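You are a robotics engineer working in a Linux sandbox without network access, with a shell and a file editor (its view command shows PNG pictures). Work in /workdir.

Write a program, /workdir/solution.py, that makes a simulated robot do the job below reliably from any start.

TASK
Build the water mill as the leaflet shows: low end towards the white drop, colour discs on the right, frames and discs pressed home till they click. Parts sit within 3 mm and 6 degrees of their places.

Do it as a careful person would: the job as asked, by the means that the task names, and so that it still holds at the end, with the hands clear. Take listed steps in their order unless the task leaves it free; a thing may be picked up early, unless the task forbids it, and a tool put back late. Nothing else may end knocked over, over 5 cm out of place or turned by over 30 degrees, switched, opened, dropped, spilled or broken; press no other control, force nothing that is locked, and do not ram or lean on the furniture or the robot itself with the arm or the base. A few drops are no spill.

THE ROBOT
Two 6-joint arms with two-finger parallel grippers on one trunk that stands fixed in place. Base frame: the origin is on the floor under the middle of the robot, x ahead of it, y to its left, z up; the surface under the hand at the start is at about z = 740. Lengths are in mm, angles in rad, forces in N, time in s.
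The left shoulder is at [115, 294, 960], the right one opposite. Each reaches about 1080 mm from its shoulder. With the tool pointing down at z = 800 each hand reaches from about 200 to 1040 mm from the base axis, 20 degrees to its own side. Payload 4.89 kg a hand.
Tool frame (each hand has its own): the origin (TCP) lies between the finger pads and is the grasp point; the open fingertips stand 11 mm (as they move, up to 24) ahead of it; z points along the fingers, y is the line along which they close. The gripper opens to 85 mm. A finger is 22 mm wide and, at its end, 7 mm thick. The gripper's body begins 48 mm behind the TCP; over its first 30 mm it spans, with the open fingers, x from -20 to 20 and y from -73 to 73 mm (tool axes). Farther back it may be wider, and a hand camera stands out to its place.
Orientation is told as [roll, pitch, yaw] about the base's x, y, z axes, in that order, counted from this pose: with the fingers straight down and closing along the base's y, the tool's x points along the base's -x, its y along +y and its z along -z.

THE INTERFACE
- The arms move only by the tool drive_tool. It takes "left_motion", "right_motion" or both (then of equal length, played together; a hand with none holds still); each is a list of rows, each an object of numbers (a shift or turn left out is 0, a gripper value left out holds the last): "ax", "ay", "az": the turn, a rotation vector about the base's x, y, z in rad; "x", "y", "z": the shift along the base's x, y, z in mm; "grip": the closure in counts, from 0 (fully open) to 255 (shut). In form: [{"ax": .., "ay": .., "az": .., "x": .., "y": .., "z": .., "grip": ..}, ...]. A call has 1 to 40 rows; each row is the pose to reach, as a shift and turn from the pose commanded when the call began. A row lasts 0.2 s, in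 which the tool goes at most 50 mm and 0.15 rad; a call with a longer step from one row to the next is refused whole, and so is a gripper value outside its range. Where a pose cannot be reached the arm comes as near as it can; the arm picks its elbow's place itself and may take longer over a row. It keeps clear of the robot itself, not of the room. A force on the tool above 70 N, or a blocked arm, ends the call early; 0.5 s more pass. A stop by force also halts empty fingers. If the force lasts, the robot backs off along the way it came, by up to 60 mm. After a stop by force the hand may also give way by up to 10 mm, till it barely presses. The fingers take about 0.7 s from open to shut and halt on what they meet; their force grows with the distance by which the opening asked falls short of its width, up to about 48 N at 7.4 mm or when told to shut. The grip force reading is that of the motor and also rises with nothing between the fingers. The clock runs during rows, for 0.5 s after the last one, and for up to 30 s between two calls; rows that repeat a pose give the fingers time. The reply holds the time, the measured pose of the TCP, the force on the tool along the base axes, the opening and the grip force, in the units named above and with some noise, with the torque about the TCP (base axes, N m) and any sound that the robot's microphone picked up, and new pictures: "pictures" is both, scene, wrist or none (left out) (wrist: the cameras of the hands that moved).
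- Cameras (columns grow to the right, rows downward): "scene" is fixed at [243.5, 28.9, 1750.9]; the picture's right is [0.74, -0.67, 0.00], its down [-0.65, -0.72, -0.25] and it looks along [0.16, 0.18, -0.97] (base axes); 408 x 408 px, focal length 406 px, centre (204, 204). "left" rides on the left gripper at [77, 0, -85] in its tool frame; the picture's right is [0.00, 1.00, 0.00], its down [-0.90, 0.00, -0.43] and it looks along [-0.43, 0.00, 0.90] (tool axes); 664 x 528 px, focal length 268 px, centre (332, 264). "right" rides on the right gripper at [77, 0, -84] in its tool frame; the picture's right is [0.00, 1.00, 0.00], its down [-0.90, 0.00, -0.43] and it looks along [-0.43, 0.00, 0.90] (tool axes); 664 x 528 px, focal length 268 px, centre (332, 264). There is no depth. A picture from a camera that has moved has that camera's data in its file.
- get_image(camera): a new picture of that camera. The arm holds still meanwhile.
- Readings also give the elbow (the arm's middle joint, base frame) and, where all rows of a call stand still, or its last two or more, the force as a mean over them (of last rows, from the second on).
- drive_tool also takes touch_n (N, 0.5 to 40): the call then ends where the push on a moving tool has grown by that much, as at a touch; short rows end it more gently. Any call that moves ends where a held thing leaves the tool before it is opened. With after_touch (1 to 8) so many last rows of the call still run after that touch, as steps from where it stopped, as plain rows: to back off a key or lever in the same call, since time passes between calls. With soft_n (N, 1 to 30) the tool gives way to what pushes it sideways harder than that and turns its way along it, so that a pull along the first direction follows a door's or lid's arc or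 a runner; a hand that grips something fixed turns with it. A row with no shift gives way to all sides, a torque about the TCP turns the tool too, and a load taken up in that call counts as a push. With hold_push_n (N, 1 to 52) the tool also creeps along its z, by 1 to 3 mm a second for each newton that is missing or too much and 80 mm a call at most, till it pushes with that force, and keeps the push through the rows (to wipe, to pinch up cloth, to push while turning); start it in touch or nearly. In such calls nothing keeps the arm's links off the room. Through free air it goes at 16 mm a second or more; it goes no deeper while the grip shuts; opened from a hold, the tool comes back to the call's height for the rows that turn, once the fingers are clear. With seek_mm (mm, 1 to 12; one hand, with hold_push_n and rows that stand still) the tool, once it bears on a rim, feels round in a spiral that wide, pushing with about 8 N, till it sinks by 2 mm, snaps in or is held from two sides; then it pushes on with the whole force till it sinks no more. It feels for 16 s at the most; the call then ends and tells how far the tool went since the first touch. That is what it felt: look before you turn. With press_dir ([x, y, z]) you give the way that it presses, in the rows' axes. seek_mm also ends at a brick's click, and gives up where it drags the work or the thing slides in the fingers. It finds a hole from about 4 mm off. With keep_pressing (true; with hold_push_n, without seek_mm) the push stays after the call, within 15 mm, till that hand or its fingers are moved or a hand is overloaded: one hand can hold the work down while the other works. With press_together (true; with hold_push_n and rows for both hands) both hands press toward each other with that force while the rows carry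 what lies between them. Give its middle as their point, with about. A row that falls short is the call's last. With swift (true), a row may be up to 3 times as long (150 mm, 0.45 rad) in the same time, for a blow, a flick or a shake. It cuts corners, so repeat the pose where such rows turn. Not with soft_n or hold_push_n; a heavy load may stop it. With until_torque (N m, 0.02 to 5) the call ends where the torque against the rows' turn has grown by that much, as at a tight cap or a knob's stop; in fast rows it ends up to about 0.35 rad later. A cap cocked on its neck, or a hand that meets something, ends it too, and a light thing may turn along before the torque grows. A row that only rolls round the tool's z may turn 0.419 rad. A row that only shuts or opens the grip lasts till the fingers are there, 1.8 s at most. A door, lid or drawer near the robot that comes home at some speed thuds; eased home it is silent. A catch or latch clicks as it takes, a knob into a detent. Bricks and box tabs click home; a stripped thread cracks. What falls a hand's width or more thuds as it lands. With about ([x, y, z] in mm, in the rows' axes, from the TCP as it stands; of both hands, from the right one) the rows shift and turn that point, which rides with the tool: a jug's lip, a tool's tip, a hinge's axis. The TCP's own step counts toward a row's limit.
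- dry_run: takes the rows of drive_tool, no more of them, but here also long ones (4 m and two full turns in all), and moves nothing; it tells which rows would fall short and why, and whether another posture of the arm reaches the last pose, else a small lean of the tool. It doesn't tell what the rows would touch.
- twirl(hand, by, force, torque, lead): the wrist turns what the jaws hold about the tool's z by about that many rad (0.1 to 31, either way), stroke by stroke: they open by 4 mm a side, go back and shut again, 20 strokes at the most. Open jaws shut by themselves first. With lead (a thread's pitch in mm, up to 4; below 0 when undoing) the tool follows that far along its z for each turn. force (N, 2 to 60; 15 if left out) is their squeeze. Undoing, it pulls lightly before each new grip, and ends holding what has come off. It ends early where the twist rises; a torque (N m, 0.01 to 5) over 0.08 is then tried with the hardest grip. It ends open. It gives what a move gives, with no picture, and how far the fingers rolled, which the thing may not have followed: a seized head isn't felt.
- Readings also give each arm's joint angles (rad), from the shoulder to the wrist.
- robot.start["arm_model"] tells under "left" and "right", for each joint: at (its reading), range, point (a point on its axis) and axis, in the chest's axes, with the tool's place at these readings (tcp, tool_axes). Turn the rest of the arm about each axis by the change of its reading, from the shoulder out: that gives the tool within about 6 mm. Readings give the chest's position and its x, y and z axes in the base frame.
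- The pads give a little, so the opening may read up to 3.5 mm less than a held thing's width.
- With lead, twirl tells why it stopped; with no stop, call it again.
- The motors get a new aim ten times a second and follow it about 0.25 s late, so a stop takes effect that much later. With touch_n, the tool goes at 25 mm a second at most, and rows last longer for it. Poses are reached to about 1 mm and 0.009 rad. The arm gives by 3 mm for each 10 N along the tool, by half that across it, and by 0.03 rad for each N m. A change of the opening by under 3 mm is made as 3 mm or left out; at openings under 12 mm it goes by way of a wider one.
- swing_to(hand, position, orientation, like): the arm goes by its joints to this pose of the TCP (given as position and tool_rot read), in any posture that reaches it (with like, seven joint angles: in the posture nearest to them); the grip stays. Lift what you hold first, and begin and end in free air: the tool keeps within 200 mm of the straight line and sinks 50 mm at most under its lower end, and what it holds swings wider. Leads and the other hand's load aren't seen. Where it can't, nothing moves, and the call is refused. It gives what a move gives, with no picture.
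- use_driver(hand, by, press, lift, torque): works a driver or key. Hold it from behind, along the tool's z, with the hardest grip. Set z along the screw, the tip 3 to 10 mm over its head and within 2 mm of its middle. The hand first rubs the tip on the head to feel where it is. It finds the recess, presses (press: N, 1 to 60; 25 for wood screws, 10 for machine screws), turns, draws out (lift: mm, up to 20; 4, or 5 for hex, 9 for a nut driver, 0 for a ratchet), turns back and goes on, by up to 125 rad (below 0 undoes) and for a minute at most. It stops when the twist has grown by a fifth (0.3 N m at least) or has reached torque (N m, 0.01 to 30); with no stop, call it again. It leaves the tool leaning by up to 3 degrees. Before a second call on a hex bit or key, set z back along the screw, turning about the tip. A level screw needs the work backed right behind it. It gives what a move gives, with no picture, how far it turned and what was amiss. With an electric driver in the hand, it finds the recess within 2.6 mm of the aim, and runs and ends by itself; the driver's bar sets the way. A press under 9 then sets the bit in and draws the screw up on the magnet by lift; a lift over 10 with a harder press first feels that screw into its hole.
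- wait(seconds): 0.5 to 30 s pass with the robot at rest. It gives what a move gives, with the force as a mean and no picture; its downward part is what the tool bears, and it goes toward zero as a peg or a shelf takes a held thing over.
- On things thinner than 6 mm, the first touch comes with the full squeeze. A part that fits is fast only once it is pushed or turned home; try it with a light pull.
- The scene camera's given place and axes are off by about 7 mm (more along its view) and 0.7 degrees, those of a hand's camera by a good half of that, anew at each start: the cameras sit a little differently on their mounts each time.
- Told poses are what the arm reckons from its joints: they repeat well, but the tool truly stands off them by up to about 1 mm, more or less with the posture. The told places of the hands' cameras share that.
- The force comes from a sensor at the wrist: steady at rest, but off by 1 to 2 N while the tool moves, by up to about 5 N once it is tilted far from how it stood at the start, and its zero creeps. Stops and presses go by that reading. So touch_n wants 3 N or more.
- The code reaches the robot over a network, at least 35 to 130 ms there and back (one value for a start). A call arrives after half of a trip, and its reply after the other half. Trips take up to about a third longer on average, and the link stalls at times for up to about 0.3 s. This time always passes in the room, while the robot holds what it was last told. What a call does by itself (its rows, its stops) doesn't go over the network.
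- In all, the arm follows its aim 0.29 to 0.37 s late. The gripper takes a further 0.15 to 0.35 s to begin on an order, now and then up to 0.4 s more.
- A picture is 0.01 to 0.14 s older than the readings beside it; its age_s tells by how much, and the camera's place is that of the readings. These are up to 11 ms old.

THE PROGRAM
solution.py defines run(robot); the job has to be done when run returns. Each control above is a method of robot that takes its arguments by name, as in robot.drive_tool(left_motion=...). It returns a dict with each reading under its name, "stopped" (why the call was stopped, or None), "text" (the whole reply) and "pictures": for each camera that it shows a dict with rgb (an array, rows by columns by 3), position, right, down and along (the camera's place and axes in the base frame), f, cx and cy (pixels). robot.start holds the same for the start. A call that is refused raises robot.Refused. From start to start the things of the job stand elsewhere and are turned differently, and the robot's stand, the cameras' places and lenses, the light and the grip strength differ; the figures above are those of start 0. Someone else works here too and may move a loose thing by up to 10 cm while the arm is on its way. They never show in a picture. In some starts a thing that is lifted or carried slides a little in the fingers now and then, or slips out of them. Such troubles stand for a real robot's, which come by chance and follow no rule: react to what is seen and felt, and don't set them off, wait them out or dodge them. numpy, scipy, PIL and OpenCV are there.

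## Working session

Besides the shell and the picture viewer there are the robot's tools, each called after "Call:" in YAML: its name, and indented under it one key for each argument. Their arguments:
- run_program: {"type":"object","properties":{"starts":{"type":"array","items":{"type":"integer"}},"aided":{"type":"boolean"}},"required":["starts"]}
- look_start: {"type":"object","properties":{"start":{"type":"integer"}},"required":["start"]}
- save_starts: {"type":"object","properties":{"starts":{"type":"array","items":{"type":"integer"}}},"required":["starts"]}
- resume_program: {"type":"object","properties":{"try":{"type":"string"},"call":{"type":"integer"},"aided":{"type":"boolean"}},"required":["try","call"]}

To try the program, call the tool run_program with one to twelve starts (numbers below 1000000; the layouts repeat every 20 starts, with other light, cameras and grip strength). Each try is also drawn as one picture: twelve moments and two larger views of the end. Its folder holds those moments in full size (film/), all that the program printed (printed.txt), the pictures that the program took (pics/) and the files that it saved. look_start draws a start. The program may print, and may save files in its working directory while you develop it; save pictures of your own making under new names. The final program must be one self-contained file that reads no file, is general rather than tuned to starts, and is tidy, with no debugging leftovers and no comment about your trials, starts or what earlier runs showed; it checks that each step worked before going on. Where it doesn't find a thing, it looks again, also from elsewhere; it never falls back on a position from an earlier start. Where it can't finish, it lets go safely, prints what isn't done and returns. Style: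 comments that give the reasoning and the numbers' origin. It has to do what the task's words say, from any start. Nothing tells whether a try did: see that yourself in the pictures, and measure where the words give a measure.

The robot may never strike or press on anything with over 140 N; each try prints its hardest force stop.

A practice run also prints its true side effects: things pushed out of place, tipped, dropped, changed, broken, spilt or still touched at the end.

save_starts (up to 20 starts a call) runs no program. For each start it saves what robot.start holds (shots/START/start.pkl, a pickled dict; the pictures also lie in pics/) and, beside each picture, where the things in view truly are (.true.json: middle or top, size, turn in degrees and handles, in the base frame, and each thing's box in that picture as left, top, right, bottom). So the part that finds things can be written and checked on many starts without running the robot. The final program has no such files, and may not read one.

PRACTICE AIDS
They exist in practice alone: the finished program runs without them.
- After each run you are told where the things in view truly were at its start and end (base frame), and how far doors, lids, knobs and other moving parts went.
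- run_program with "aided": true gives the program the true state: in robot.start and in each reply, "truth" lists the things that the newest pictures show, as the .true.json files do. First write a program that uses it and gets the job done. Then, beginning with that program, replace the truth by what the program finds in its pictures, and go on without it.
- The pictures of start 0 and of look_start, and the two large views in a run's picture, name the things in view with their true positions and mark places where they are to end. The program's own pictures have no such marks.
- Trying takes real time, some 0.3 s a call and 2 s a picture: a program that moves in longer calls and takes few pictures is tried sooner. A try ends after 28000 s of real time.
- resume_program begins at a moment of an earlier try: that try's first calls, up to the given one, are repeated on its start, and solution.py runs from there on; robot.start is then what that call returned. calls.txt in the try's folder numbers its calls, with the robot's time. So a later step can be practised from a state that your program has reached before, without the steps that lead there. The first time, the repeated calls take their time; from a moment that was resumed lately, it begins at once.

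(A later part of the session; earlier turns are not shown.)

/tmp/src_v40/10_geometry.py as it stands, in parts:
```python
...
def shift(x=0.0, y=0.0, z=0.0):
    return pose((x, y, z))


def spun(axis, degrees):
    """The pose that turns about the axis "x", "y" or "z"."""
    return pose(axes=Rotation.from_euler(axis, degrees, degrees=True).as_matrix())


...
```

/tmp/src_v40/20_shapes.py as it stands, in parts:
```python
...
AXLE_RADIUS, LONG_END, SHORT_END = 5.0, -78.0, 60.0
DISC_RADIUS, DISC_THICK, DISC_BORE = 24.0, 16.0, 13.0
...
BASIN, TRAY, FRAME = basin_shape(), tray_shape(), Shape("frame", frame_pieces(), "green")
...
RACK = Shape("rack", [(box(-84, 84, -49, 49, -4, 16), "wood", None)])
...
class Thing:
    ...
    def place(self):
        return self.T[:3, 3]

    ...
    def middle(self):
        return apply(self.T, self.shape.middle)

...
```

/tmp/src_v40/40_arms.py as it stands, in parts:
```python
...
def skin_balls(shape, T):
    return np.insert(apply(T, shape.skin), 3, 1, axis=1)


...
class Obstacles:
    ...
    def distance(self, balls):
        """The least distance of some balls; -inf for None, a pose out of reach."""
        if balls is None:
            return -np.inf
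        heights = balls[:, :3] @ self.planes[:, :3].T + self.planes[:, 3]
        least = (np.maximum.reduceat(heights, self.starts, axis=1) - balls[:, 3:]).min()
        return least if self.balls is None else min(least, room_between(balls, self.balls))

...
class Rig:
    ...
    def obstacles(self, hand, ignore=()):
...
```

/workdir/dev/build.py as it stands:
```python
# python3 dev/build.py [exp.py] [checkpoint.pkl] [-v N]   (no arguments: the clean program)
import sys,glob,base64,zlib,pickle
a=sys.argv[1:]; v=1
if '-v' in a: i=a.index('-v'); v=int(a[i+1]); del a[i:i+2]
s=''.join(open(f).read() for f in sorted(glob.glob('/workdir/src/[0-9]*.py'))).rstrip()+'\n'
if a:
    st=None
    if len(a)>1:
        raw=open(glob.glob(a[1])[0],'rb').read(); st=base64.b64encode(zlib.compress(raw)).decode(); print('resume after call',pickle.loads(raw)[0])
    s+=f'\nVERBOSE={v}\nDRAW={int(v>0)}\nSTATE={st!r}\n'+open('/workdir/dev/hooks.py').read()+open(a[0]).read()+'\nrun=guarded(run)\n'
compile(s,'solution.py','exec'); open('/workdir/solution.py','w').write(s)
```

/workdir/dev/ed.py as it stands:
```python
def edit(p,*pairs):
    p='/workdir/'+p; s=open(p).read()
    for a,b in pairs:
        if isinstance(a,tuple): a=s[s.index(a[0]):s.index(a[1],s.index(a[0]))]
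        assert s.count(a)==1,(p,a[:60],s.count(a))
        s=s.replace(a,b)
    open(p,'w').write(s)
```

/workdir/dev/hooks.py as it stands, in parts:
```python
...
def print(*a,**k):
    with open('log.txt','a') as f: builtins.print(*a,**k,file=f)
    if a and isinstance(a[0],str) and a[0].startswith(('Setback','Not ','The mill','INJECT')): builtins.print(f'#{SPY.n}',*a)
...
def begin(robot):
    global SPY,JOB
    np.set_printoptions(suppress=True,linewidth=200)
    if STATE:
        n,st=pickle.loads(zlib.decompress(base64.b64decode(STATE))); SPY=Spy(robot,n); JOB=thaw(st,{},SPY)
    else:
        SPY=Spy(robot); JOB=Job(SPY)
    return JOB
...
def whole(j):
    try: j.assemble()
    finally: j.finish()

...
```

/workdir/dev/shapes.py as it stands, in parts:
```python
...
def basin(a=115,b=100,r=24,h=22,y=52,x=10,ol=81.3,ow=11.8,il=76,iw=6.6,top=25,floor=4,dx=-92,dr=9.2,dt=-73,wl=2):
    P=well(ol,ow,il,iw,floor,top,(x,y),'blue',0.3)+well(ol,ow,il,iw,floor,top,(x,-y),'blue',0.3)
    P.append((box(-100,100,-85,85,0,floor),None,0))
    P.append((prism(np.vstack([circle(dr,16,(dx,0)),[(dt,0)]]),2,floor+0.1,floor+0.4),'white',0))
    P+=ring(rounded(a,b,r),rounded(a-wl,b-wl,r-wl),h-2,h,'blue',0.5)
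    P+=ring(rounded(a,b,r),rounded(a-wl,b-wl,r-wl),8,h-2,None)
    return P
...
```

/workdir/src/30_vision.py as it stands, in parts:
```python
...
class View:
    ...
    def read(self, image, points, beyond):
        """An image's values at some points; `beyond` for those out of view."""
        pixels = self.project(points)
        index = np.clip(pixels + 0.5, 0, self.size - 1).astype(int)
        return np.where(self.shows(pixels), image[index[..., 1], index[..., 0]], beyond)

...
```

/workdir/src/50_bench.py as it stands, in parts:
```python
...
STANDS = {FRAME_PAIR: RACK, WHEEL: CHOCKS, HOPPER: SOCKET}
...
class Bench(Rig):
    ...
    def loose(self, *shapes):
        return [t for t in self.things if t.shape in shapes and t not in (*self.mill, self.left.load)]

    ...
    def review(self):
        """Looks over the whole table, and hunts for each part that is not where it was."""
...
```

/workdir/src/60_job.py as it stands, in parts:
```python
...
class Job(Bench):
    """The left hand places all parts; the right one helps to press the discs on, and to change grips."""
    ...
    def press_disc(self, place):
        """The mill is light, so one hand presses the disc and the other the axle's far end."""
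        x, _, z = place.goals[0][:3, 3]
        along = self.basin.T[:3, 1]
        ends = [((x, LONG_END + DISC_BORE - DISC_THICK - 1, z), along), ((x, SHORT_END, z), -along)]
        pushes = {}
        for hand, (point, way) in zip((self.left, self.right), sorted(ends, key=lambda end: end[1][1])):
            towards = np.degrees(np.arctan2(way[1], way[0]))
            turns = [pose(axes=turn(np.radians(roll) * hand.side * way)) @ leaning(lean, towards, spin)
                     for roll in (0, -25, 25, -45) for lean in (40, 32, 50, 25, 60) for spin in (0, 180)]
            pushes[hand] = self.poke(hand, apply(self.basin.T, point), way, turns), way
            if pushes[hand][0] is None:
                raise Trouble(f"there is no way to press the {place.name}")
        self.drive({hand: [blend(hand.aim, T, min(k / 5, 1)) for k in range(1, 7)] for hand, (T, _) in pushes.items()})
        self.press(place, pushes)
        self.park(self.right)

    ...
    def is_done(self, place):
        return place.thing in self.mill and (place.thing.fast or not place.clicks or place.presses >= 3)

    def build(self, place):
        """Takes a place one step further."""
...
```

```bash
cd /workdir && cut -c1-220 runs/042_start53/log.txt | sed -n 1,150p
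```

```text
INJECT forget disc
#195 t316.1 l 13r  p[534.3, 361.5, 1110.0] F[-1.2, -1.8, -0.6] M[0.27, -0.17, 0.05] o85.2  
#196 look left
#198 t318.3 l 6r  p[544.7, 258.3, 1072.3] F[-1.4, -0.8, 0.5] M[0.14, -0.17, 0.08] o85.2  
#199 look left
#201 t322.8 l 17r  p[641.1, 393.1, 1052.5] F[-1.2, -1.0, -1.2] M[0.21, -0.18, -0.07] o85.2  
#202 look left
   fit basin sup 0.75 n 2660 dx [ 1.6  -0.33 -1.21] [-0.09 -0.11 -0.12] -> [642.4 361.4 738.8] [-0.09 -0.11  7.97]
   search tray [(0.99, [604.0, 94.0, 741.0], 1), (0.99, [604.0, 94.0, 741.0], 1), (0.99, [604.0, 94.0, 741.0], 1)]
   search tray [(0.72, [591.0, 636.0, 742.0], 1), (0.71, [591.0, 636.0, 742.0], 1), (0.56, [588.0, 637.0, 741.0], 1)]
   fit wheel sup 0.84 n 527 dx [-0.73  0.24  0.26] [ 0.31 -0.    0.14] -> [601.8 356.  814.6] [ 0.22 -0.11  8.12]
   fit basin sup 0.73 n 2134 dx [ 0.06 -0.05 -1.14] [-0.08 -0.1   0.07] -> [642.5 361.3 738.9] [-0.08 -0.1   8.05]
   fit wheel sup 0.75 n 548 dx [ 0.31  0.64 -0.15] [-0.04  0.   -0.14] -> [672.1 366.4 889.8] [-0.12 -0.1   7.91]
   fit basin sup 0.80 n 2110 dx [-0.04  0.21 -1.41] [ 0.09 -0.19 -0.07] -> [642.4 361.5 738.6] [ 0.09 -0.19  7.98]
   fit bridge sup 0.88 n 811 dx [ 0.08 -0.35  0.06] [-0.12 -0.26 -0.16] -> [637.4 577.  745.1] [-0.12 -0.26 90.74]
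   fit hopper sup 0.91 n 257 dx [ 0.11  0.63 -0.51] [0.04 0.04 0.64] -> [497.6 158.3 747.5] [0.04 0.04 0.57]
#204 t328.8 l 12r  p[648.4, 288.4, 1032.9] F[-1.5, -1.7, 1.1] M[0.24, -0.14, 0.09] o85.2  
#205 look left
#207 t332.3 l 12r  p[680.2, 261.8, 1032.8] F[-1.2, -1.2, -0.9] M[0.21, -0.18, -0.08] o85.2  
#208 look left
#210 t337.3 l 20r  p[664.3, 321.4, 1033.0] F[-1.0, -0.7, 1.2] M[0.16, -0.11, 0.09] o85.2  
#211 t338.1 l 1r  p[664.3, 321.3, 1032.8] F[-0.8, -0.6, 1.1] M[0.14, -0.09, 0.08] o85.2  
#212 look left
   search disc []
   RECOGNISED disc 3 views near [680. 294. 891.] [680.6 294.8 891.8] [-179.52  -72.    -82.16]
   fit strainer sup 1.00 n 167 dx [-0.11  1.9   0.25] [-0.   -0.   -0.07] -> [502.5  28.5 745.2] [-0.   -0.    3.94]
== checkpoint 212 after call 212
===== upper disc cpu 9
== checkpoint 212 after call 212
===== upper disc cpu 9
#214 t344.4 l 2r g255  p[664.3, 321.3, 1032.9] F[-0.9, -0.7, 1.0] M[0.15, -0.11, 0.09] o0.0  
#215 t347.0 l 10r g255  p[657.9, 463.2, 900.6] F[-0.4, -1.3, 2.1] M[0.34, -0.02, 0.09] o0.0  
#217 t352.0 r 20r g255  p[680.7, 248.6, 1034.2] F[-0.4, 0.1, 0.6] M[-0.05, -0.03, -0.02] o0.0  
#218 t353.5 r 4r g255  p[680.5, 248.2, 905.4] F[-0.3, 1.1, 0.4] M[-0.17, -0.04, -0.06] o0.0  
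#219 t355.4 l 6r  p[659.9, 450.8, 901.6] F[-1.9, 6.1, 1.9] M[0.33, -0.01, 0.09] o0.0  
#219 t355.4 r 6r  p[679.8, 260.7, 905.6] F[0.8, -6.5, 0.6] M[-0.12, -0.12, -0.11] o0.0  
#220 t357.4 l 7r  p[660.0, 450.3, 901.6] F[-3.8, 16.5, 3.1] M[0.44, -0.03, 0.09] o0.0  
#220 t357.4 r 7r  p[680.9, 260.9, 906.2] F[1.9, -15.2, 3.7] M[-0.27, -0.1, -0.18] o0.0  
#221 t359.5 l 7r  p[660.1, 450.0, 901.7] F[-6.6, 25.1, 5.5] M[0.51, -0.04, 0.1] o0.0  
#221 t359.5 r 7r  p[681.6, 261.0, 906.8] F[1.6, -23.4, 5.5] M[-0.35, -0.13, -0.19] o0.0  
#222 t361.5 l 7r  p[660.2, 449.7, 901.5] F[-6.3, 32.1, 6.2] M[0.57, -0.03, 0.12] o0.0  
#222 t361.5 r 7r  p[682.7, 261.4, 906.8] F[1.6, -31.6, 7.4] M[-0.47, -0.12, -0.21] o0.0  
#223 t363.6 l 7r  p[661.1, 449.2, 901.7] F[-7.2, 39.3, 8.2] M[0.69, 0.02, 0.08] o0.0  
#223 t363.6 r 7r  p[684.1, 261.2, 907.2] F[4.5, -38.0, 9.0] M[-0.54, -0.14, -0.26] o0.0  
#224 t365.6 l 7r  p[661.2, 448.8, 901.7] F[-7.0, 45.2, 10.1] M[0.75, 0.05, 0.09] o0.0  
#224 t365.6 r 7r  p[685.3, 261.4, 907.2] F[4.4, -45.1, 8.7] M[-0.75, -0.14, -0.3] o0.0  
#225 t367.7 l 7r  p[661.1, 448.5, 901.9] F[-9.1, 50.7, 9.4] M[0.8, 0.05, 0.07] o0.0  
#225 t367.7 r 7r  p[685.8, 261.6, 907.4] F[4.0, -50.9, 10.2] M[-0.81, -0.14, -0.31] o0.0  
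#226 t369.8 l 7r  p[659.8, 450.5, 901.2] F[-0.7, 4.4, 2.5] M[0.49, 0.02, 0.08] o0.0  
#226 t369.8 r 7r  p[680.1, 261.2, 905.9] F[2.2, -6.1, 1.5] M[-0.16, -0.04, -0.1] o0.0  
#227 t371.0 l 3r  p[658.3, 463.2, 900.9] F[-0.1, -1.2, 2.6] M[0.39, 0.01, 0.07] o0.0  
#227 t371.0 r 3r  p[680.9, 248.8, 905.6] F[-0.7, 1.1, 0.5] M[-0.16, -0.08, -0.1] o0.0  
#229 t376.0 r 20r  p[363.0, -261.5, 1119.4] F[0.8, 0.0, 0.5] M[0.0, 0.11, 0.03] o0.0  
#230 t377.5 r 4r  p[290.4, -379.2, 1120.0] F[0.6, 0.0, 0.5] M[0.01, 0.09, 0.02] o0.0  
Setback: the upper disc did not click.
#232 t382.2 l 19r  p[535.9, 361.7, 1109.1] F[-1.1, -1.6, 0.0] M[0.26, -0.18, 0.05] o0.0  
#233 t384.1 l 2r g0  p[536.0, 361.9, 1109.0] F[-0.4, -1.1, 0.1] M[0.18, -0.06, 0.03] o85.2  
#234 look left
#236 t386.2 l 6r  p[546.0, 258.1, 1070.9] F[-1.3, -0.8, 0.7] M[0.15, -0.14, 0.07] o85.2  
#237 look left
#239 t390.7 l 17r  p[642.2, 393.7, 1051.7] F[-0.3, -0.1, -0.9] M[0.06, -0.04, -0.04] o85.2  
#240 look left
   fit basin sup 0.75 n 2703 dx [ 0.56  0.69 -1.27] [-0.09 -0.2   0.25] -> [642.8 362.3 738.7] [-0.09 -0.2   8.23]
   search tray [(0.98, [604.0, 94.0, 741.0], 1), (0.97, [605.0, 94.0, 741.0], 1), (0.97, [605.0, 94.0, 741.0], 1)]
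   search tray [(0.77, [591.0, 637.0, 742.0], 2), (0.77, [591.0, 637.0, 742.0], 2), (0.61, [588.0, 637.0, 741.0], 1)]
   fit wheel sup 0.83 n 526 dx [-0.35  0.3   0.38] [ 0.24 -0.    0.41] -> [602.5 356.9 814.6] [ 0.14 -0.2   8.64]
   fit basin sup 0.73 n 2176 dx [ 0.04 -0.06 -1.24] [-0.08 -0.16  0.12] -> [642.9 362.2 738.8] [-0.08 -0.16  8.34]
   fit wheel sup 0.80 n 513 dx [-0.02  0.58 -0.12] [ 0.06  0.   -0.26] -> [672.1 367.3 889.7] [-0.01 -0.16  8.08]
   fit basin sup 0.77 n 2189 dx [-0.04  0.19 -1.39] [ 0.09 -0.23 -0.1 ] -> [642.8 362.4 738.6] [ 0.09 -0.23  8.25]
   fit bridge sup 0.87 n 794 dx [ 0.03 -0.05 -0.03] [-0.08 -0.26 -0.02] -> [637.5 577.  745. ] [-0.08 -0.26 90.72]
   fit hopper sup 0.88 n 256 dx [-0.01 -0.08 -0.5 ] [0.07 0.03 0.21] -> [497.5 158.2 747.5] [0.07 0.03 0.79]
   fit disc sup 0.27 n 82 dx [-4.99 -2.35  2.81] [ 0.47 -3.4   0.  ] -> [683.9 299.6 885.1] [-175.99  -86.51  -85.29]
   fit basin sup 0.76 n 2630 dx [ 0.   -0.11 -1.28] [-0.1  -0.18 -0.  ] -> [642.8 362.3 738.7] [-0.1  -0.18  8.24]
#242 t398.1 l 12r  p[636.5, 286.6, 1052.3] F[-1.6, -1.6, 0.0] M[0.23, -0.21, 0.09] o85.2  
#243 look left
#245 t401.4 l 12r  p[682.2, 247.6, 1051.1] F[-1.4, -0.8, -0.5] M[0.15, -0.18, -0.08] o85.2  
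#246 look left
   fit disc sup 0.70 n 229 dx [-1.88  0.74  4.9 ] [  1.16 -14.36  -0.  ] -> [681.2 297.2 890.1] [-178.71  -75.73  -81.86]
   fit basin sup 0.78 n 4358 dx [-0.51  0.19 -1.27] [-0.1  -0.15 -0.02] -> [642.3 362.4 738.7] [-0.1  -0.15  8.22]
   fit strainer sup 1.00 n 167 dx [ 0.02 -0.27  0.27] [-0.    0.   -0.12] -> [502.6  28.3 745.3] [-0.    0.    3.82]
== checkpoint 246 after call 246
===== upper disc cpu 17
#248 t406.0 l 2r g255  p[682.1, 247.7, 1051.2] F[-1.2, -0.9, -0.4] M[0.15, -0.16, -0.08] o0.0  
#249 t410.7 l 20r g255  p[661.2, 436.2, 1051.9] F[-0.4, -1.3, 2.7] M[0.37, -0.01, 0.08] o0.0  
#250 t413.3 l 10r g255  p[657.6, 464.7, 901.2] F[-0.6, -1.5, 2.9] M[0.44, -0.03, 0.13] o0.0  
#252 t418.3 r 20r g255  p[680.5, 249.9, 1034.9] F[-0.5, 0.7, 0.9] M[-0.12, -0.03, -0.06] o0.0  
#253 t419.8 r 4r g255  p[681.2, 249.5, 906.1] F[-0.3, 0.7, 0.9] M[-0.15, -0.02, -0.05] o0.0  
#254 t421.6 l 6r  p[659.8, 452.1, 901.6] F[-1.6, 5.8, 2.9] M[0.4, 0.0, 0.09] o0.0  
#254 t421.6 r 6r  p[680.6, 262.4, 905.9] F[1.1, -7.6, 1.1] M[-0.1, -0.08, -0.09] o0.0  
#255 t423.7 l 7r  p[659.8, 451.4, 901.5] F[-2.6, 13.5, 4.9] M[0.59, 0.08, 0.06] o0.0  
#255 t423.7 r 7r  p[681.4, 262.4, 906.1] F[2.2, -16.3, 3.0] M[-0.24, -0.08, -0.17] o0.0  
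#256 t425.8 l 7r  p[660.0, 451.2, 901.6] F[-4.1, 21.3, 4.1] M[0.64, 0.1, 0.07] o0.0  
#256 t425.8 r 7r  p[682.3, 262.9, 906.9] F[3.0, -21.8, 5.0] M[-0.34, -0.16, -0.22] o0.0  
#257 t427.8 l 7r  p[660.3, 450.9, 901.7] F[-6.3, 29.5, 7.3] M[0.59, 0.05, 0.07] o0.0  
#257 t427.8 r 7r  p[683.2, 263.0, 907.4] F[4.1, -29.0, 7.1] M[-0.41, -0.1, -0.21] o0.0  
#258 t429.9 l 7r  p[660.4, 450.5, 901.6] F[-7.6, 37.5, 8.4] M[0.64, 0.12, 0.03] o0.0  
#258 t429.9 r 7r  p[683.8, 263.3, 907.2] F[2.8, -37.5, 8.8] M[-0.58, -0.06, -0.22] o0.0  
#259 t432.0 l 7r  p[660.5, 450.0, 901.7] F[-9.2, 45.3, 9.5] M[0.72, 0.05, 0.09] o0.0  
#259 t432.0 r 7r  p[685.1, 263.4, 907.6] F[3.6, -45.4, 9.1] M[-0.73, -0.07, -0.26] o0.0  
#260 t434.0 l 7r  p[660.5, 449.7, 901.8] F[-11.5, 51.2, 11.3] M[0.74, 0.12, 0.02] o0.0  
#260 t434.0 r 7r  p[685.7, 263.6, 907.6] F[3.7, -51.2, 10.8] M[-0.76, -0.1, -0.27] o0.0  
#261 t436.1 l 7r  p[659.3, 450.0, 901.7] F[-0.9, 0.8, 2.7] M[0.26, -0.05, 0.13] o0.0  
#261 t436.1 r 7r  p[678.7, 265.0, 905.8] F[1.2, -1.0, 0.4] M[-0.08, -0.02, -0.04] o0.0  
#262 t437.4 l 3r  p[657.6, 464.5, 900.8] F[-0.3, -1.1, 3.1] M[0.39, 0.02, 0.09] o0.0  
#262 t437.4 r 3r  p[681.0, 249.9, 905.3] F[-0.1, 1.4, 0.3] M[-0.19, -0.01, -0.06] o0.0  
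#264 t442.3 r 20r  p[363.1, -261.8, 1119.3] F[0.7, 0.2, 0.5] M[-0.03, 0.1, 0.02] o0.0  
#265 t443.7 r 4r  p[290.0, -379.7, 1119.8] F[0.9, 0.2, 0.9] M[-0.04, 0.13, 0.03] o0.0  
Setback: the upper disc did not click.
#267 t448.5 l 19r  p[536.5, 362.5, 1108.7] F[-1.1, -1.2, -0.1] M[0.19, -0.15, 0.04] o0.0  
#268 t450.5 l 2r g0  p[536.4, 362.5, 1108.8] F[-1.2, -1.3, -0.4] M[0.19, -0.17, 0.05] o85.2  
#269 look left
#271 t452.7 l 6r  p[546.0, 259.2, 1071.5] F[-1.4, -0.1, 0.3] M[0.03, -0.16, 0.06] o85.2  
#272 look left
#274 t457.2 l 17r  p[642.6, 394.1, 1051.3] F[-1.3, -1.7, -1.2] M[0.3, -0.16, -0.07] o85.2  
#275 look left
   fit basin sup 0.79 n 2684 dx [ 0.63  0.87 -1.41] [ 0.14 -0.26  0.29] -> [642.8 363.4 738.6] [ 0.14 -0.26  8.51]
   search tray [(0.98, [605.0, 94.0, 741.0], 1), (0.98, [605.0, 94.0, 741.0], 1), (0.98, [605.0, 94.0, 741.0], 1)]
   search tray [(0.7, [591.0, 636.0, 742.0], 1), (0.68, [593.0, 635.0, 742.0], 1), (0.67, [593.0, 635.0, 742.0], 1)]
   fit wheel sup 0.83 n 529 dx [-0.34  0.47  0.22] [-0.17 -0.    0.37] -> [602.5 357.6 814.2] [-0.03 -0.26  8.88]
   fit basin sup 0.79 n 2150 dx [ 0.04 -0.15 -1.38] [ 0.15 -0.24  0.19] -> [642.9 363.2 738.6] [ 0.15 -0.24  8.7 ]
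   fit wheel sup 0.80 n 506 dx [-0.11 -0.19 -0.11] [-0.21  0.   -0.06] -> [671.9 367.1 889.6] [-0.06 -0.24  8.64]
   fit basin sup 0.79 n 2175 dx [-0.02  0.09 -1.36] [ 0.08 -0.24 -0.2 ] -> [642.8 363.3 738.6] [ 0.08 -0.24  8.5 ]
   fit bridge sup 0.86 n 813 dx [-0.14  0.02  0.02] [-0.18 -0.24  0.  ] -> [637.4 576.9 745. ] [-0.18 -0.24 90.73]
   fit hopper sup 0.95 n 256 dx [-0.17  0.2  -0.55] [ 0.07  0.04 -0.19] -> [497.4 158.4 747.5] [0.07 0.04 0.6 ]
   fit disc sup 0.45 n 71 dx [ 0.46  0.65 -0.42] [ 4.63 -1.94 -0.  ] -> [680.1 303.3 890.4] [-170.72  -87.97  -86.15]
   fit basin sup 0.79 n 2588 dx [-0.    0.07 -1.45] [ 0.14 -0.25  0.02] -> [642.8 363.4 738.5] [ 0.14 -0.25  8.52]
   fit strainer sup 1.00 n 167 dx [0.01 0.25 0.25] [-0.   -0.01  0.03] -> [502.6  28.5 745.2] [-0.   -0.01  3.84]
== checkpoint 275 after call 275
===== upper disc cpu 25
#277 t466.4 l 2r g255  p[642.6, 394.0, 1051.3] F[-1.0, -1.4, -1.2] M[0.26, -0.14, -0.06] o0.0  
#278 t471.1 l 20r g255  p[655.2, 456.1, 1051.8] F[-0.2, -1.5, 1.5] M[0.29, 0.0, 0.07] o0.0  
#279 t473.8 l 10r g255  p[657.7, 465.2, 900.8] F[-1.2, -0.7, 3.1] M[0.37, -0.07, 0.16] o0.0  
#281 t478.8 r 20r g255  p[681.8, 250.7, 1034.6] F[-0.3, 0.4, 0.9] M[-0.12, -0.01, -0.04] o0.0  
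#282 t480.3 r 4r g255  p[682.0, 250.8, 904.5] F[-0.4, 0.5, 0.7] M[-0.1, -0.03, -0.04] o0.0  
#283 t482.1 l 6r  p[659.5, 450.3, 901.2] F[-0.4, 0.4, 3.1] M[0.41, 0.03, 0.07] o0.0  
#283 t482.1 r 6r  p[679.6, 265.1, 905.3] F[0.4, -0.7, 0.7] M[-0.13, -0.04, -0.04] o0.0  
#284 t484.2 l 7r  p[660.1, 449.7, 901.3] F[-2.3, 8.2, 3.9] M[0.59, 0.02, 0.1] o0.0  
#284 t484.2 r 7r  p[681.1, 265.3, 905.1] F[1.3, -9.1, 1.5] M[-0.2, -0.08, -0.1] o0.0  
#285 t486.2 l 7r  p[660.5, 449.4, 901.3] F[-3.4, 14.9, 5.3] M[0.62, 0.08, 0.05] o0.0  
#285 t486.2 r 7r  p[682.3, 265.6, 904.9] F[1.1, -16.6, 1.8] M[-0.3, -0.1, -0.14] o0.0  
#286 t488.4 l 7r  p[660.3, 449.2, 901.4] F[-3.9, 23.3, 5.9] M[0.66, 0.09, 0.07] o0.0  
#286 t488.4 r 7r  p[682.5, 265.8, 905.0] F[0.5, -24.6, 3.3] M[-0.42, -0.12, -0.19] o0.0  
#287 t490.5 l 7r  p[660.6, 448.4, 901.7] F[-5.2, 32.2, 7.8] M[0.62, 0.07, 0.09] o0.0  
#287 t490.5 r 7r  p[684.1, 266.2, 905.0] F[2.8, -30.6, 4.9] M[-0.43, -0.18, -0.24] o0.0  
#288 t492.5 l 7r  p[661.0, 447.8, 901.7] F[-7.1, 40.4, 8.5] M[0.64, 0.06, 0.09] o0.0  {'heard': 'snap'}
#288 t492.5 r 7r  p[684.8, 266.5, 905.2] F[2.4, -37.8, 7.4] M[-0.52, -0.17, -0.26] o0.0  {'heard': 'snap'}
#289 t494.6 l 7r  p[659.5, 450.1, 901.0] F[-0.4, -1.1, 3.4] M[0.44, 0.02, 0.08] o0.0  
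#289 t494.6 r 7r  p[679.6, 265.8, 905.3] F[-0.2, 0.5, -0.1] M[-0.03, -0.05, -0.05] o0.0  
#290 t495.9 l 3r  p[657.4, 465.2, 901.0] F[-0.3, -2.0, 2.6] M[0.46, 0.0, 0.09] o0.0  
#290 t495.9 r 3r  p[682.3, 250.6, 904.9] F[-0.3, 0.6, 0.5] M[-0.12, -0.03, -0.05] o0.0  
```

View /workdir/runs/042_start53/film.png

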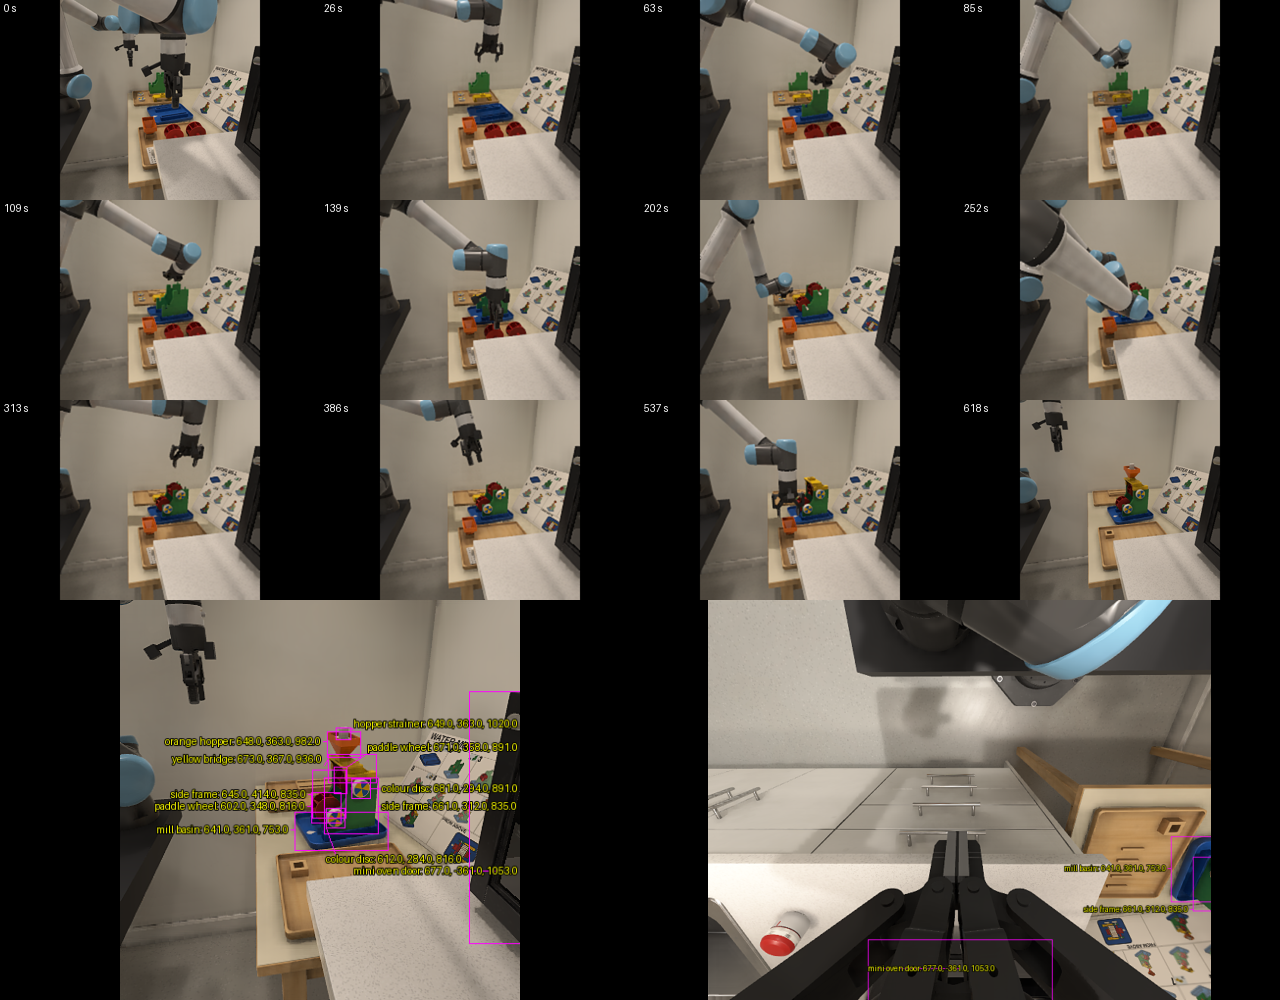

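```bash
cd /workdir && cat > /tmp/e1.py <<'EOF'
exec(open('dev/ed.py').read())
edit('src/60_job.py',
('''        ends = [((x, LONG_END + DISC_BORE - DISC_THICK - 1, z), along), ((x, SHORT_END, z), -along)]
''','''        # A disc that droops on the axle's end jams; every second push is high, to right it.
        high = 8 * (place.presses % 2)
        ends = [((x, LONG_END + DISC_BORE - DISC_THICK - 1, z + high), along), ((x, SHORT_END, z), -along)]
'''))
EOF
python3 /tmp/e1.py
cat > dev/x15.py <<'EOF'
def run(robot):
    j=begin(robot); j.was_surveyed=True
    p=next(p for p in j.places if not j.is_done(p))
    for k in range(2):
        if j.is_done(p): break
        try: j.build(p)
        except Trouble as e: print('Setback',e); j.review()
EOF
python3 dev/build.py dev/x15.py runs/042_start53/cp_246.pkl; head -3 runs/042_start53/calls.txt; tail -2 runs/042_start53/calls.txt
```

```text
resume after call 246
1 0.8 s dry_run
2 5.4 s drive_tool
3 6.5 s drive_tool
363 615.8 s dry_run
364 618.3 s drive_tool
```

Call:
resume_program:
  try: "042_start53"
  call: 246

```text
start 53: the program ran to its end; ended at 438 s after 17 calls; force stops 0; side effects: none; picture: runs/043_start53/film.png
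truly, at the start (base frame, mm): mill basin middle [638.0, 358.0, 753.0], turned -83.0 degrees; paddle wheel middle [695.0, 87.0, 787.0], turned 94.0 degrees; paddle wheel middle [595.0, 86.0, 787.0], turned 94.0 degrees; yellow bridge middle [638.0, 576.0, 773.0], turned 0.0 degrees; orange hopper middle [497.0, 158.0, 784.0], turned -89.0 degrees; hopper strainer middle [501.0, 28.0, 763.0], turned -86.0 degrees; side frame middle [639.0, 732.0, 836.0], turned -90.0 degrees; colour disc middle [497.0, 694.0, 753.0], turned -65.0 degrees; side frame middle [639.0, 675.0, 836.0], turned -90.0 degrees; colour disc middle [498.0, 594.0, 753.0], turned -40.0 degrees; wheel tray middle [603.0, 94.0, 753.0], turned -89.0 degrees; frame tray middle [592.0, 640.0, 752.0], turned -90.0 degrees; mini oven door middle [677.0, -361.0, 1053.0], turned to -0.0 degrees (shut 0.0, open 88.0)
truly, at the end (base frame, mm): mill basin middle [642.0, 361.0, 753.0], turned -81.0 degrees; paddle wheel middle [672.0, 358.0, 891.0], turned -171.0 degrees; paddle wheel middle [603.0, 348.0, 816.0], turned 9.0 degrees; yellow bridge middle [638.0, 576.0, 773.0], turned 0.0 degrees; orange hopper middle [497.0, 158.0, 784.0], turned -89.0 degrees; hopper strainer middle [501.0, 28.0, 763.0], turned -86.0 degrees; side frame middle [646.0, 414.0, 835.0], turned -81.0 degrees; colour disc middle [682.0, 294.0, 891.0], turned -171.0 degrees; side frame middle [662.0, 311.0, 835.0], turned -81.0 degrees; colour disc middle [613.0, 284.0, 816.0], turned -171.0 degrees; frame tray middle [592.0, 640.0, 752.0], turned -90.0 degrees; water mill leaflet middle [932.0, 228.0, 873.0], turned -79.0 degrees; mini oven door middle [677.0, -361.0, 1053.0], turned to -0.0 degrees (shut 0.0, open 88.0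); wheel tray middle [603.0, 94.0, 753.0], turned -89.0 degrees
truly, parts that move: mini oven door turns from 0 (shut) to 88 (open) degrees: -0 at the start, -0 to -0 on the way, -0 at the end
```

```bash
cd /workdir && cut -c1-200 runs/043_start53/log.txt | sed -n 1,70p
```

```text
== checkpoint 246 after call 246
===== upper disc cpu 1
#248 t404.2 l 2r g255  p[682.3, 247.9, 1051.1] F[-1.5, -0.8, -0.5] M[0.15, -0.19, -0.09] o0.0  
#249 t408.9 l 20r g255  p[661.3, 437.0, 1051.5] F[-0.8, -0.6, 1.8] M[0.22, -0.08, 0.09] o0.0  
#250 t411.5 l 10r g255  p[657.8, 465.0, 900.9] F[-0.6, -0.4, 3.3] M[0.35, -0.01, 0.1] o0.0  
#252 t416.6 r 20r g255  p[680.7, 250.0, 1038.0] F[-0.2, 1.1, 0.9] M[-0.2, -0.01, -0.07] o0.0  
#253 t418.1 r 4r g255  p[681.3, 250.1, 913.4] F[0.1, 0.7, 0.8] M[-0.14, 0.03, -0.02] o0.0  
#254 t419.9 l 6r  p[659.1, 450.4, 901.7] F[-0.6, 0.7, 3.4] M[0.39, 0.01, 0.1] o0.0  
#254 t419.9 r 6r  p[678.5, 264.8, 913.6] F[-0.3, -0.2, 0.6] M[-0.11, -0.02, -0.02] o0.0  
#255 t422.0 l 7r  p[660.1, 449.3, 901.1] F[-2.7, 9.9, 3.6] M[0.4, -0.03, 0.13] o0.0  
#255 t422.0 r 7r  p[680.4, 264.8, 913.3] F[0.7, -8.9, 2.3] M[-0.21, -0.03, -0.08] o0.0  
#256 t424.1 l 7r  p[660.6, 448.9, 901.1] F[-4.0, 16.0, 5.1] M[0.43, -0.06, 0.16] o0.0  
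#256 t424.1 r 7r  p[681.4, 265.0, 913.7] F[0.9, -16.5, 1.8] M[-0.34, -0.06, -0.14] o0.0  
#257 t426.1 l 7r  p[660.6, 448.6, 901.3] F[-4.6, 23.7, 6.8] M[0.57, -0.02, 0.14] o0.0  
#257 t426.1 r 7r  p[682.1, 265.1, 913.6] F[1.2, -23.1, 3.3] M[-0.4, -0.09, -0.18] o0.0  
#258 t428.2 l 7r  p[660.7, 447.9, 901.3] F[-6.2, 31.9, 7.7] M[0.57, 0.0, 0.14] o0.0  {'heard': 'snap'}
#258 t428.2 r 7r  p[683.0, 266.0, 914.3] F[2.0, -30.3, 5.3] M[-0.47, -0.13, -0.21] o0.0  {'heard': 'snap'}
#259 t430.2 l 7r  p[659.3, 449.5, 901.0] F[-0.5, -0.8, 2.4] M[0.34, -0.01, 0.1] o0.0  
#259 t430.2 r 7r  p[678.8, 265.0, 914.0] F[-0.1, 0.3, 0.4] M[-0.06, -0.02, -0.02] o0.0  
#260 t431.5 l 3r  p[657.8, 464.3, 900.7] F[0.1, -1.3, 2.7] M[0.39, 0.05, 0.05] o0.0  
#260 t431.5 r 3r  p[681.5, 249.6, 914.2] F[-0.4, 1.1, 0.6] M[-0.18, -0.05, -0.09] o0.0  
#262 t436.5 r 20r  p[363.4, -261.7, 1120.1] F[0.5, 0.5, 0.3] M[-0.07, 0.07, 0.02] o0.0  
#263 t438.0 r 4r  p[290.1, -379.5, 1120.0] F[0.5, -0.2, 0.6] M[0.02, 0.06, 0.02] o0.0  
```

```bash
cd /workdir && for d in runs/0*; do if [ -f $d/printed.txt ] && ! grep -q INJECT $d/printed.txt $d/log.txt 2>/dev/null; then s=$(grep -h "Setback" $d/printed.txt | sed 's/Setback: //' | head -4 | tr '\n' ' '); [ -n "$s" ] && echo "$(basename $d): $s" | cut -c1-220; fi; done; ls -d runs/* | wc -l; cat dev/x10.py
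```

```text
023_start15: #23 the frame has left the fingers. 
023_start17: #42 the frame has left the fingers. #69 the frame has left the fingers. #131 the second frame is not to be seen. #150 the second frame is not to be seen. 
025_start11: #44 the frame has left the fingers. #68 the mill is not where it was. 
025_start15: #47 the mill is not where it was. #78 the frame has left the fingers. 
025_start17: #46 the mill is not where it was. #80 the frame is not where it was. 
025_start4: #22 the frame has left the fingers. #44 the frame is not where it was. 
029_start25: #115 the second frame lies out of reach. #130 the frame had to be dragged. #155 the frame had to be dragged. #180 the frame had to be dragged. 
030_start25: #115 the second frame lies out of reach. #131 the frame had to be dragged. #157 the frame had to be dragged. #183 the frame had to be dragged. 
031_start11: #23 the frame has left the fingers. #79 the frame has left the fingers. 
031_start17: #141 the disc is not where it was. #148 the right hand fell short: out of reach. #148 the right hand has no way back. #148 the right hand has no way back. 
033_start17: #193 the bridge has left the fingers. 
034_start46: #75 the left hand fell short: out of reach. #75 the hand finds no way to look from. #75 the hand finds no way to look from. #75 the hand finds no way to look from. 
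035_start42: #557 the hopper is not to be seen. 
037_start20: #167 the right hand fell short: stopped in row 2 (right hand): the held thing left the tool; the commanded pose is now the measured one. #169 the right hand fell short: stopped in row 6 (right hand): the hel
041_start48: #15 the first frame is not to be seen. 
041_start49: #155 the disc is not where it was. #227 the bridge has left the fingers. 
041_start53: #193 the upper disc does not sit right. #231 the upper disc is not to be seen. #269 the upper disc is not to be seen. #307 the upper disc is not to be seen. 
041_start54: #53 the frame has left the fingers. 
041_start58: #228 the strainer is not to be seen. 
041_start59: #229 the strainer is not to be seen. 
85
# frames only; lets each go once, at a random moment of its lift or carry
Job.SETBACKS=14
NPLACES=9; DROP=(WHEEL,DISC,BRIDGE,HOPPER,STRAINER); LIMIT=7
RNG=None; PLAN={'n':0,'rows':None,'seen':set()}
_drive=Rig.drive
def drive(self,paths,grip=None,**o):
    h=self.left
    if h.load and h in paths and grip is None and not o and h.load.shape in DROP and PLAN['n']<LIMIT and len(self.mill) not in PLAN['seen']:
        if PLAN['rows'] is None: PLAN['rows']=int(RNG.integers(3,22))
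        P=paths[h]
        if PLAN['rows']<len(P):
            k=PLAN['rows']; PLAN['seen'].add(len(self.mill)); PLAN['n']+=1; PLAN['rows']=None
            P=list(P[:k+3]); P+=[P[-1]]*(k+3-len(P))
            rows=self.rows(h,P)
            for r in rows[k:]: r['grip']=int(255*(1-(h.width+4)/85))
            print('INJECT drop of',h.load.shape.name,'at',apply(P[k]@h.hold,[0,0,0]).round())
            r=self.robot.drive_tool(left_motion=rows); h.read(r); h.track(None)
            r=self.robot.wait(seconds=1); h.read(r)
            self.things.remove(h.load); h.carry(None); raise Trouble('injected')
        PLAN['rows']-=len(P)
    return _drive(self,paths,grip,**o)
Rig.drive=drive
def run(robot):
    global RNG
    RNG=np.random.default_rng(int(robot.start['pictures']['scene']['rgb'].sum())+SALT)
    j=begin(robot); j.places=j.places[:NPLACES]
    whole(j)
SALT=0
```

```bash
cd /workdir && cat > dev/x16.py <<'EOF'
# makes the belief stale: the part that is next (or the bare basin) is believed up to 10 cm from where it is
Job.SETBACKS=16
RNG=None; DONE=set()
_fetch=Job.fetch
def fetch(self,place):
    if place.name not in DONE:
        DONE.add(place.name)
        if place.name=='first frame':
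            a=RNG.uniform(0,2*np.pi); S=shift(RNG.uniform(-95,95),RNG.uniform(-30,30))
            self.basin.T=S@self.basin.T@spun('z',RNG.uniform(-20,20)); print('INJECT basin',S[:2,3].round())
        elif place.shape is not FRAME and RNG.random()<0.55:
            t=sorted(self.loose(place.shape),key=lambda t:(t.level,norm(t.middle[:2])))[0]
            ob=self.obstacles(self.left,[t]+[s for s in self.things if s.shape in STANDS.values() and s.shape is not RACK])
            for _ in range(200):
                a=RNG.uniform(0,2*np.pi); d=RNG.uniform(25,100); S=shift(d*np.cos(a),d*np.sin(a)); T=S@t.T@spun('z',RNG.uniform(-30,30))
                if ob.distance(skin_balls(t.shape,shift(z=10)@T))>7:
                    t.T=T; print('INJECT',t.shape.name,S[:2,3].round()); break
    return _fetch(self,place)
Job.fetch=fetch
def run(robot):
    global RNG
    RNG=np.random.default_rng(int(robot.start['pictures']['scene']['rgb'].sum()))
    whole(begin(robot))
EOF
python3 dev/build.py dev/x16.py
```

```text
(no output)
```

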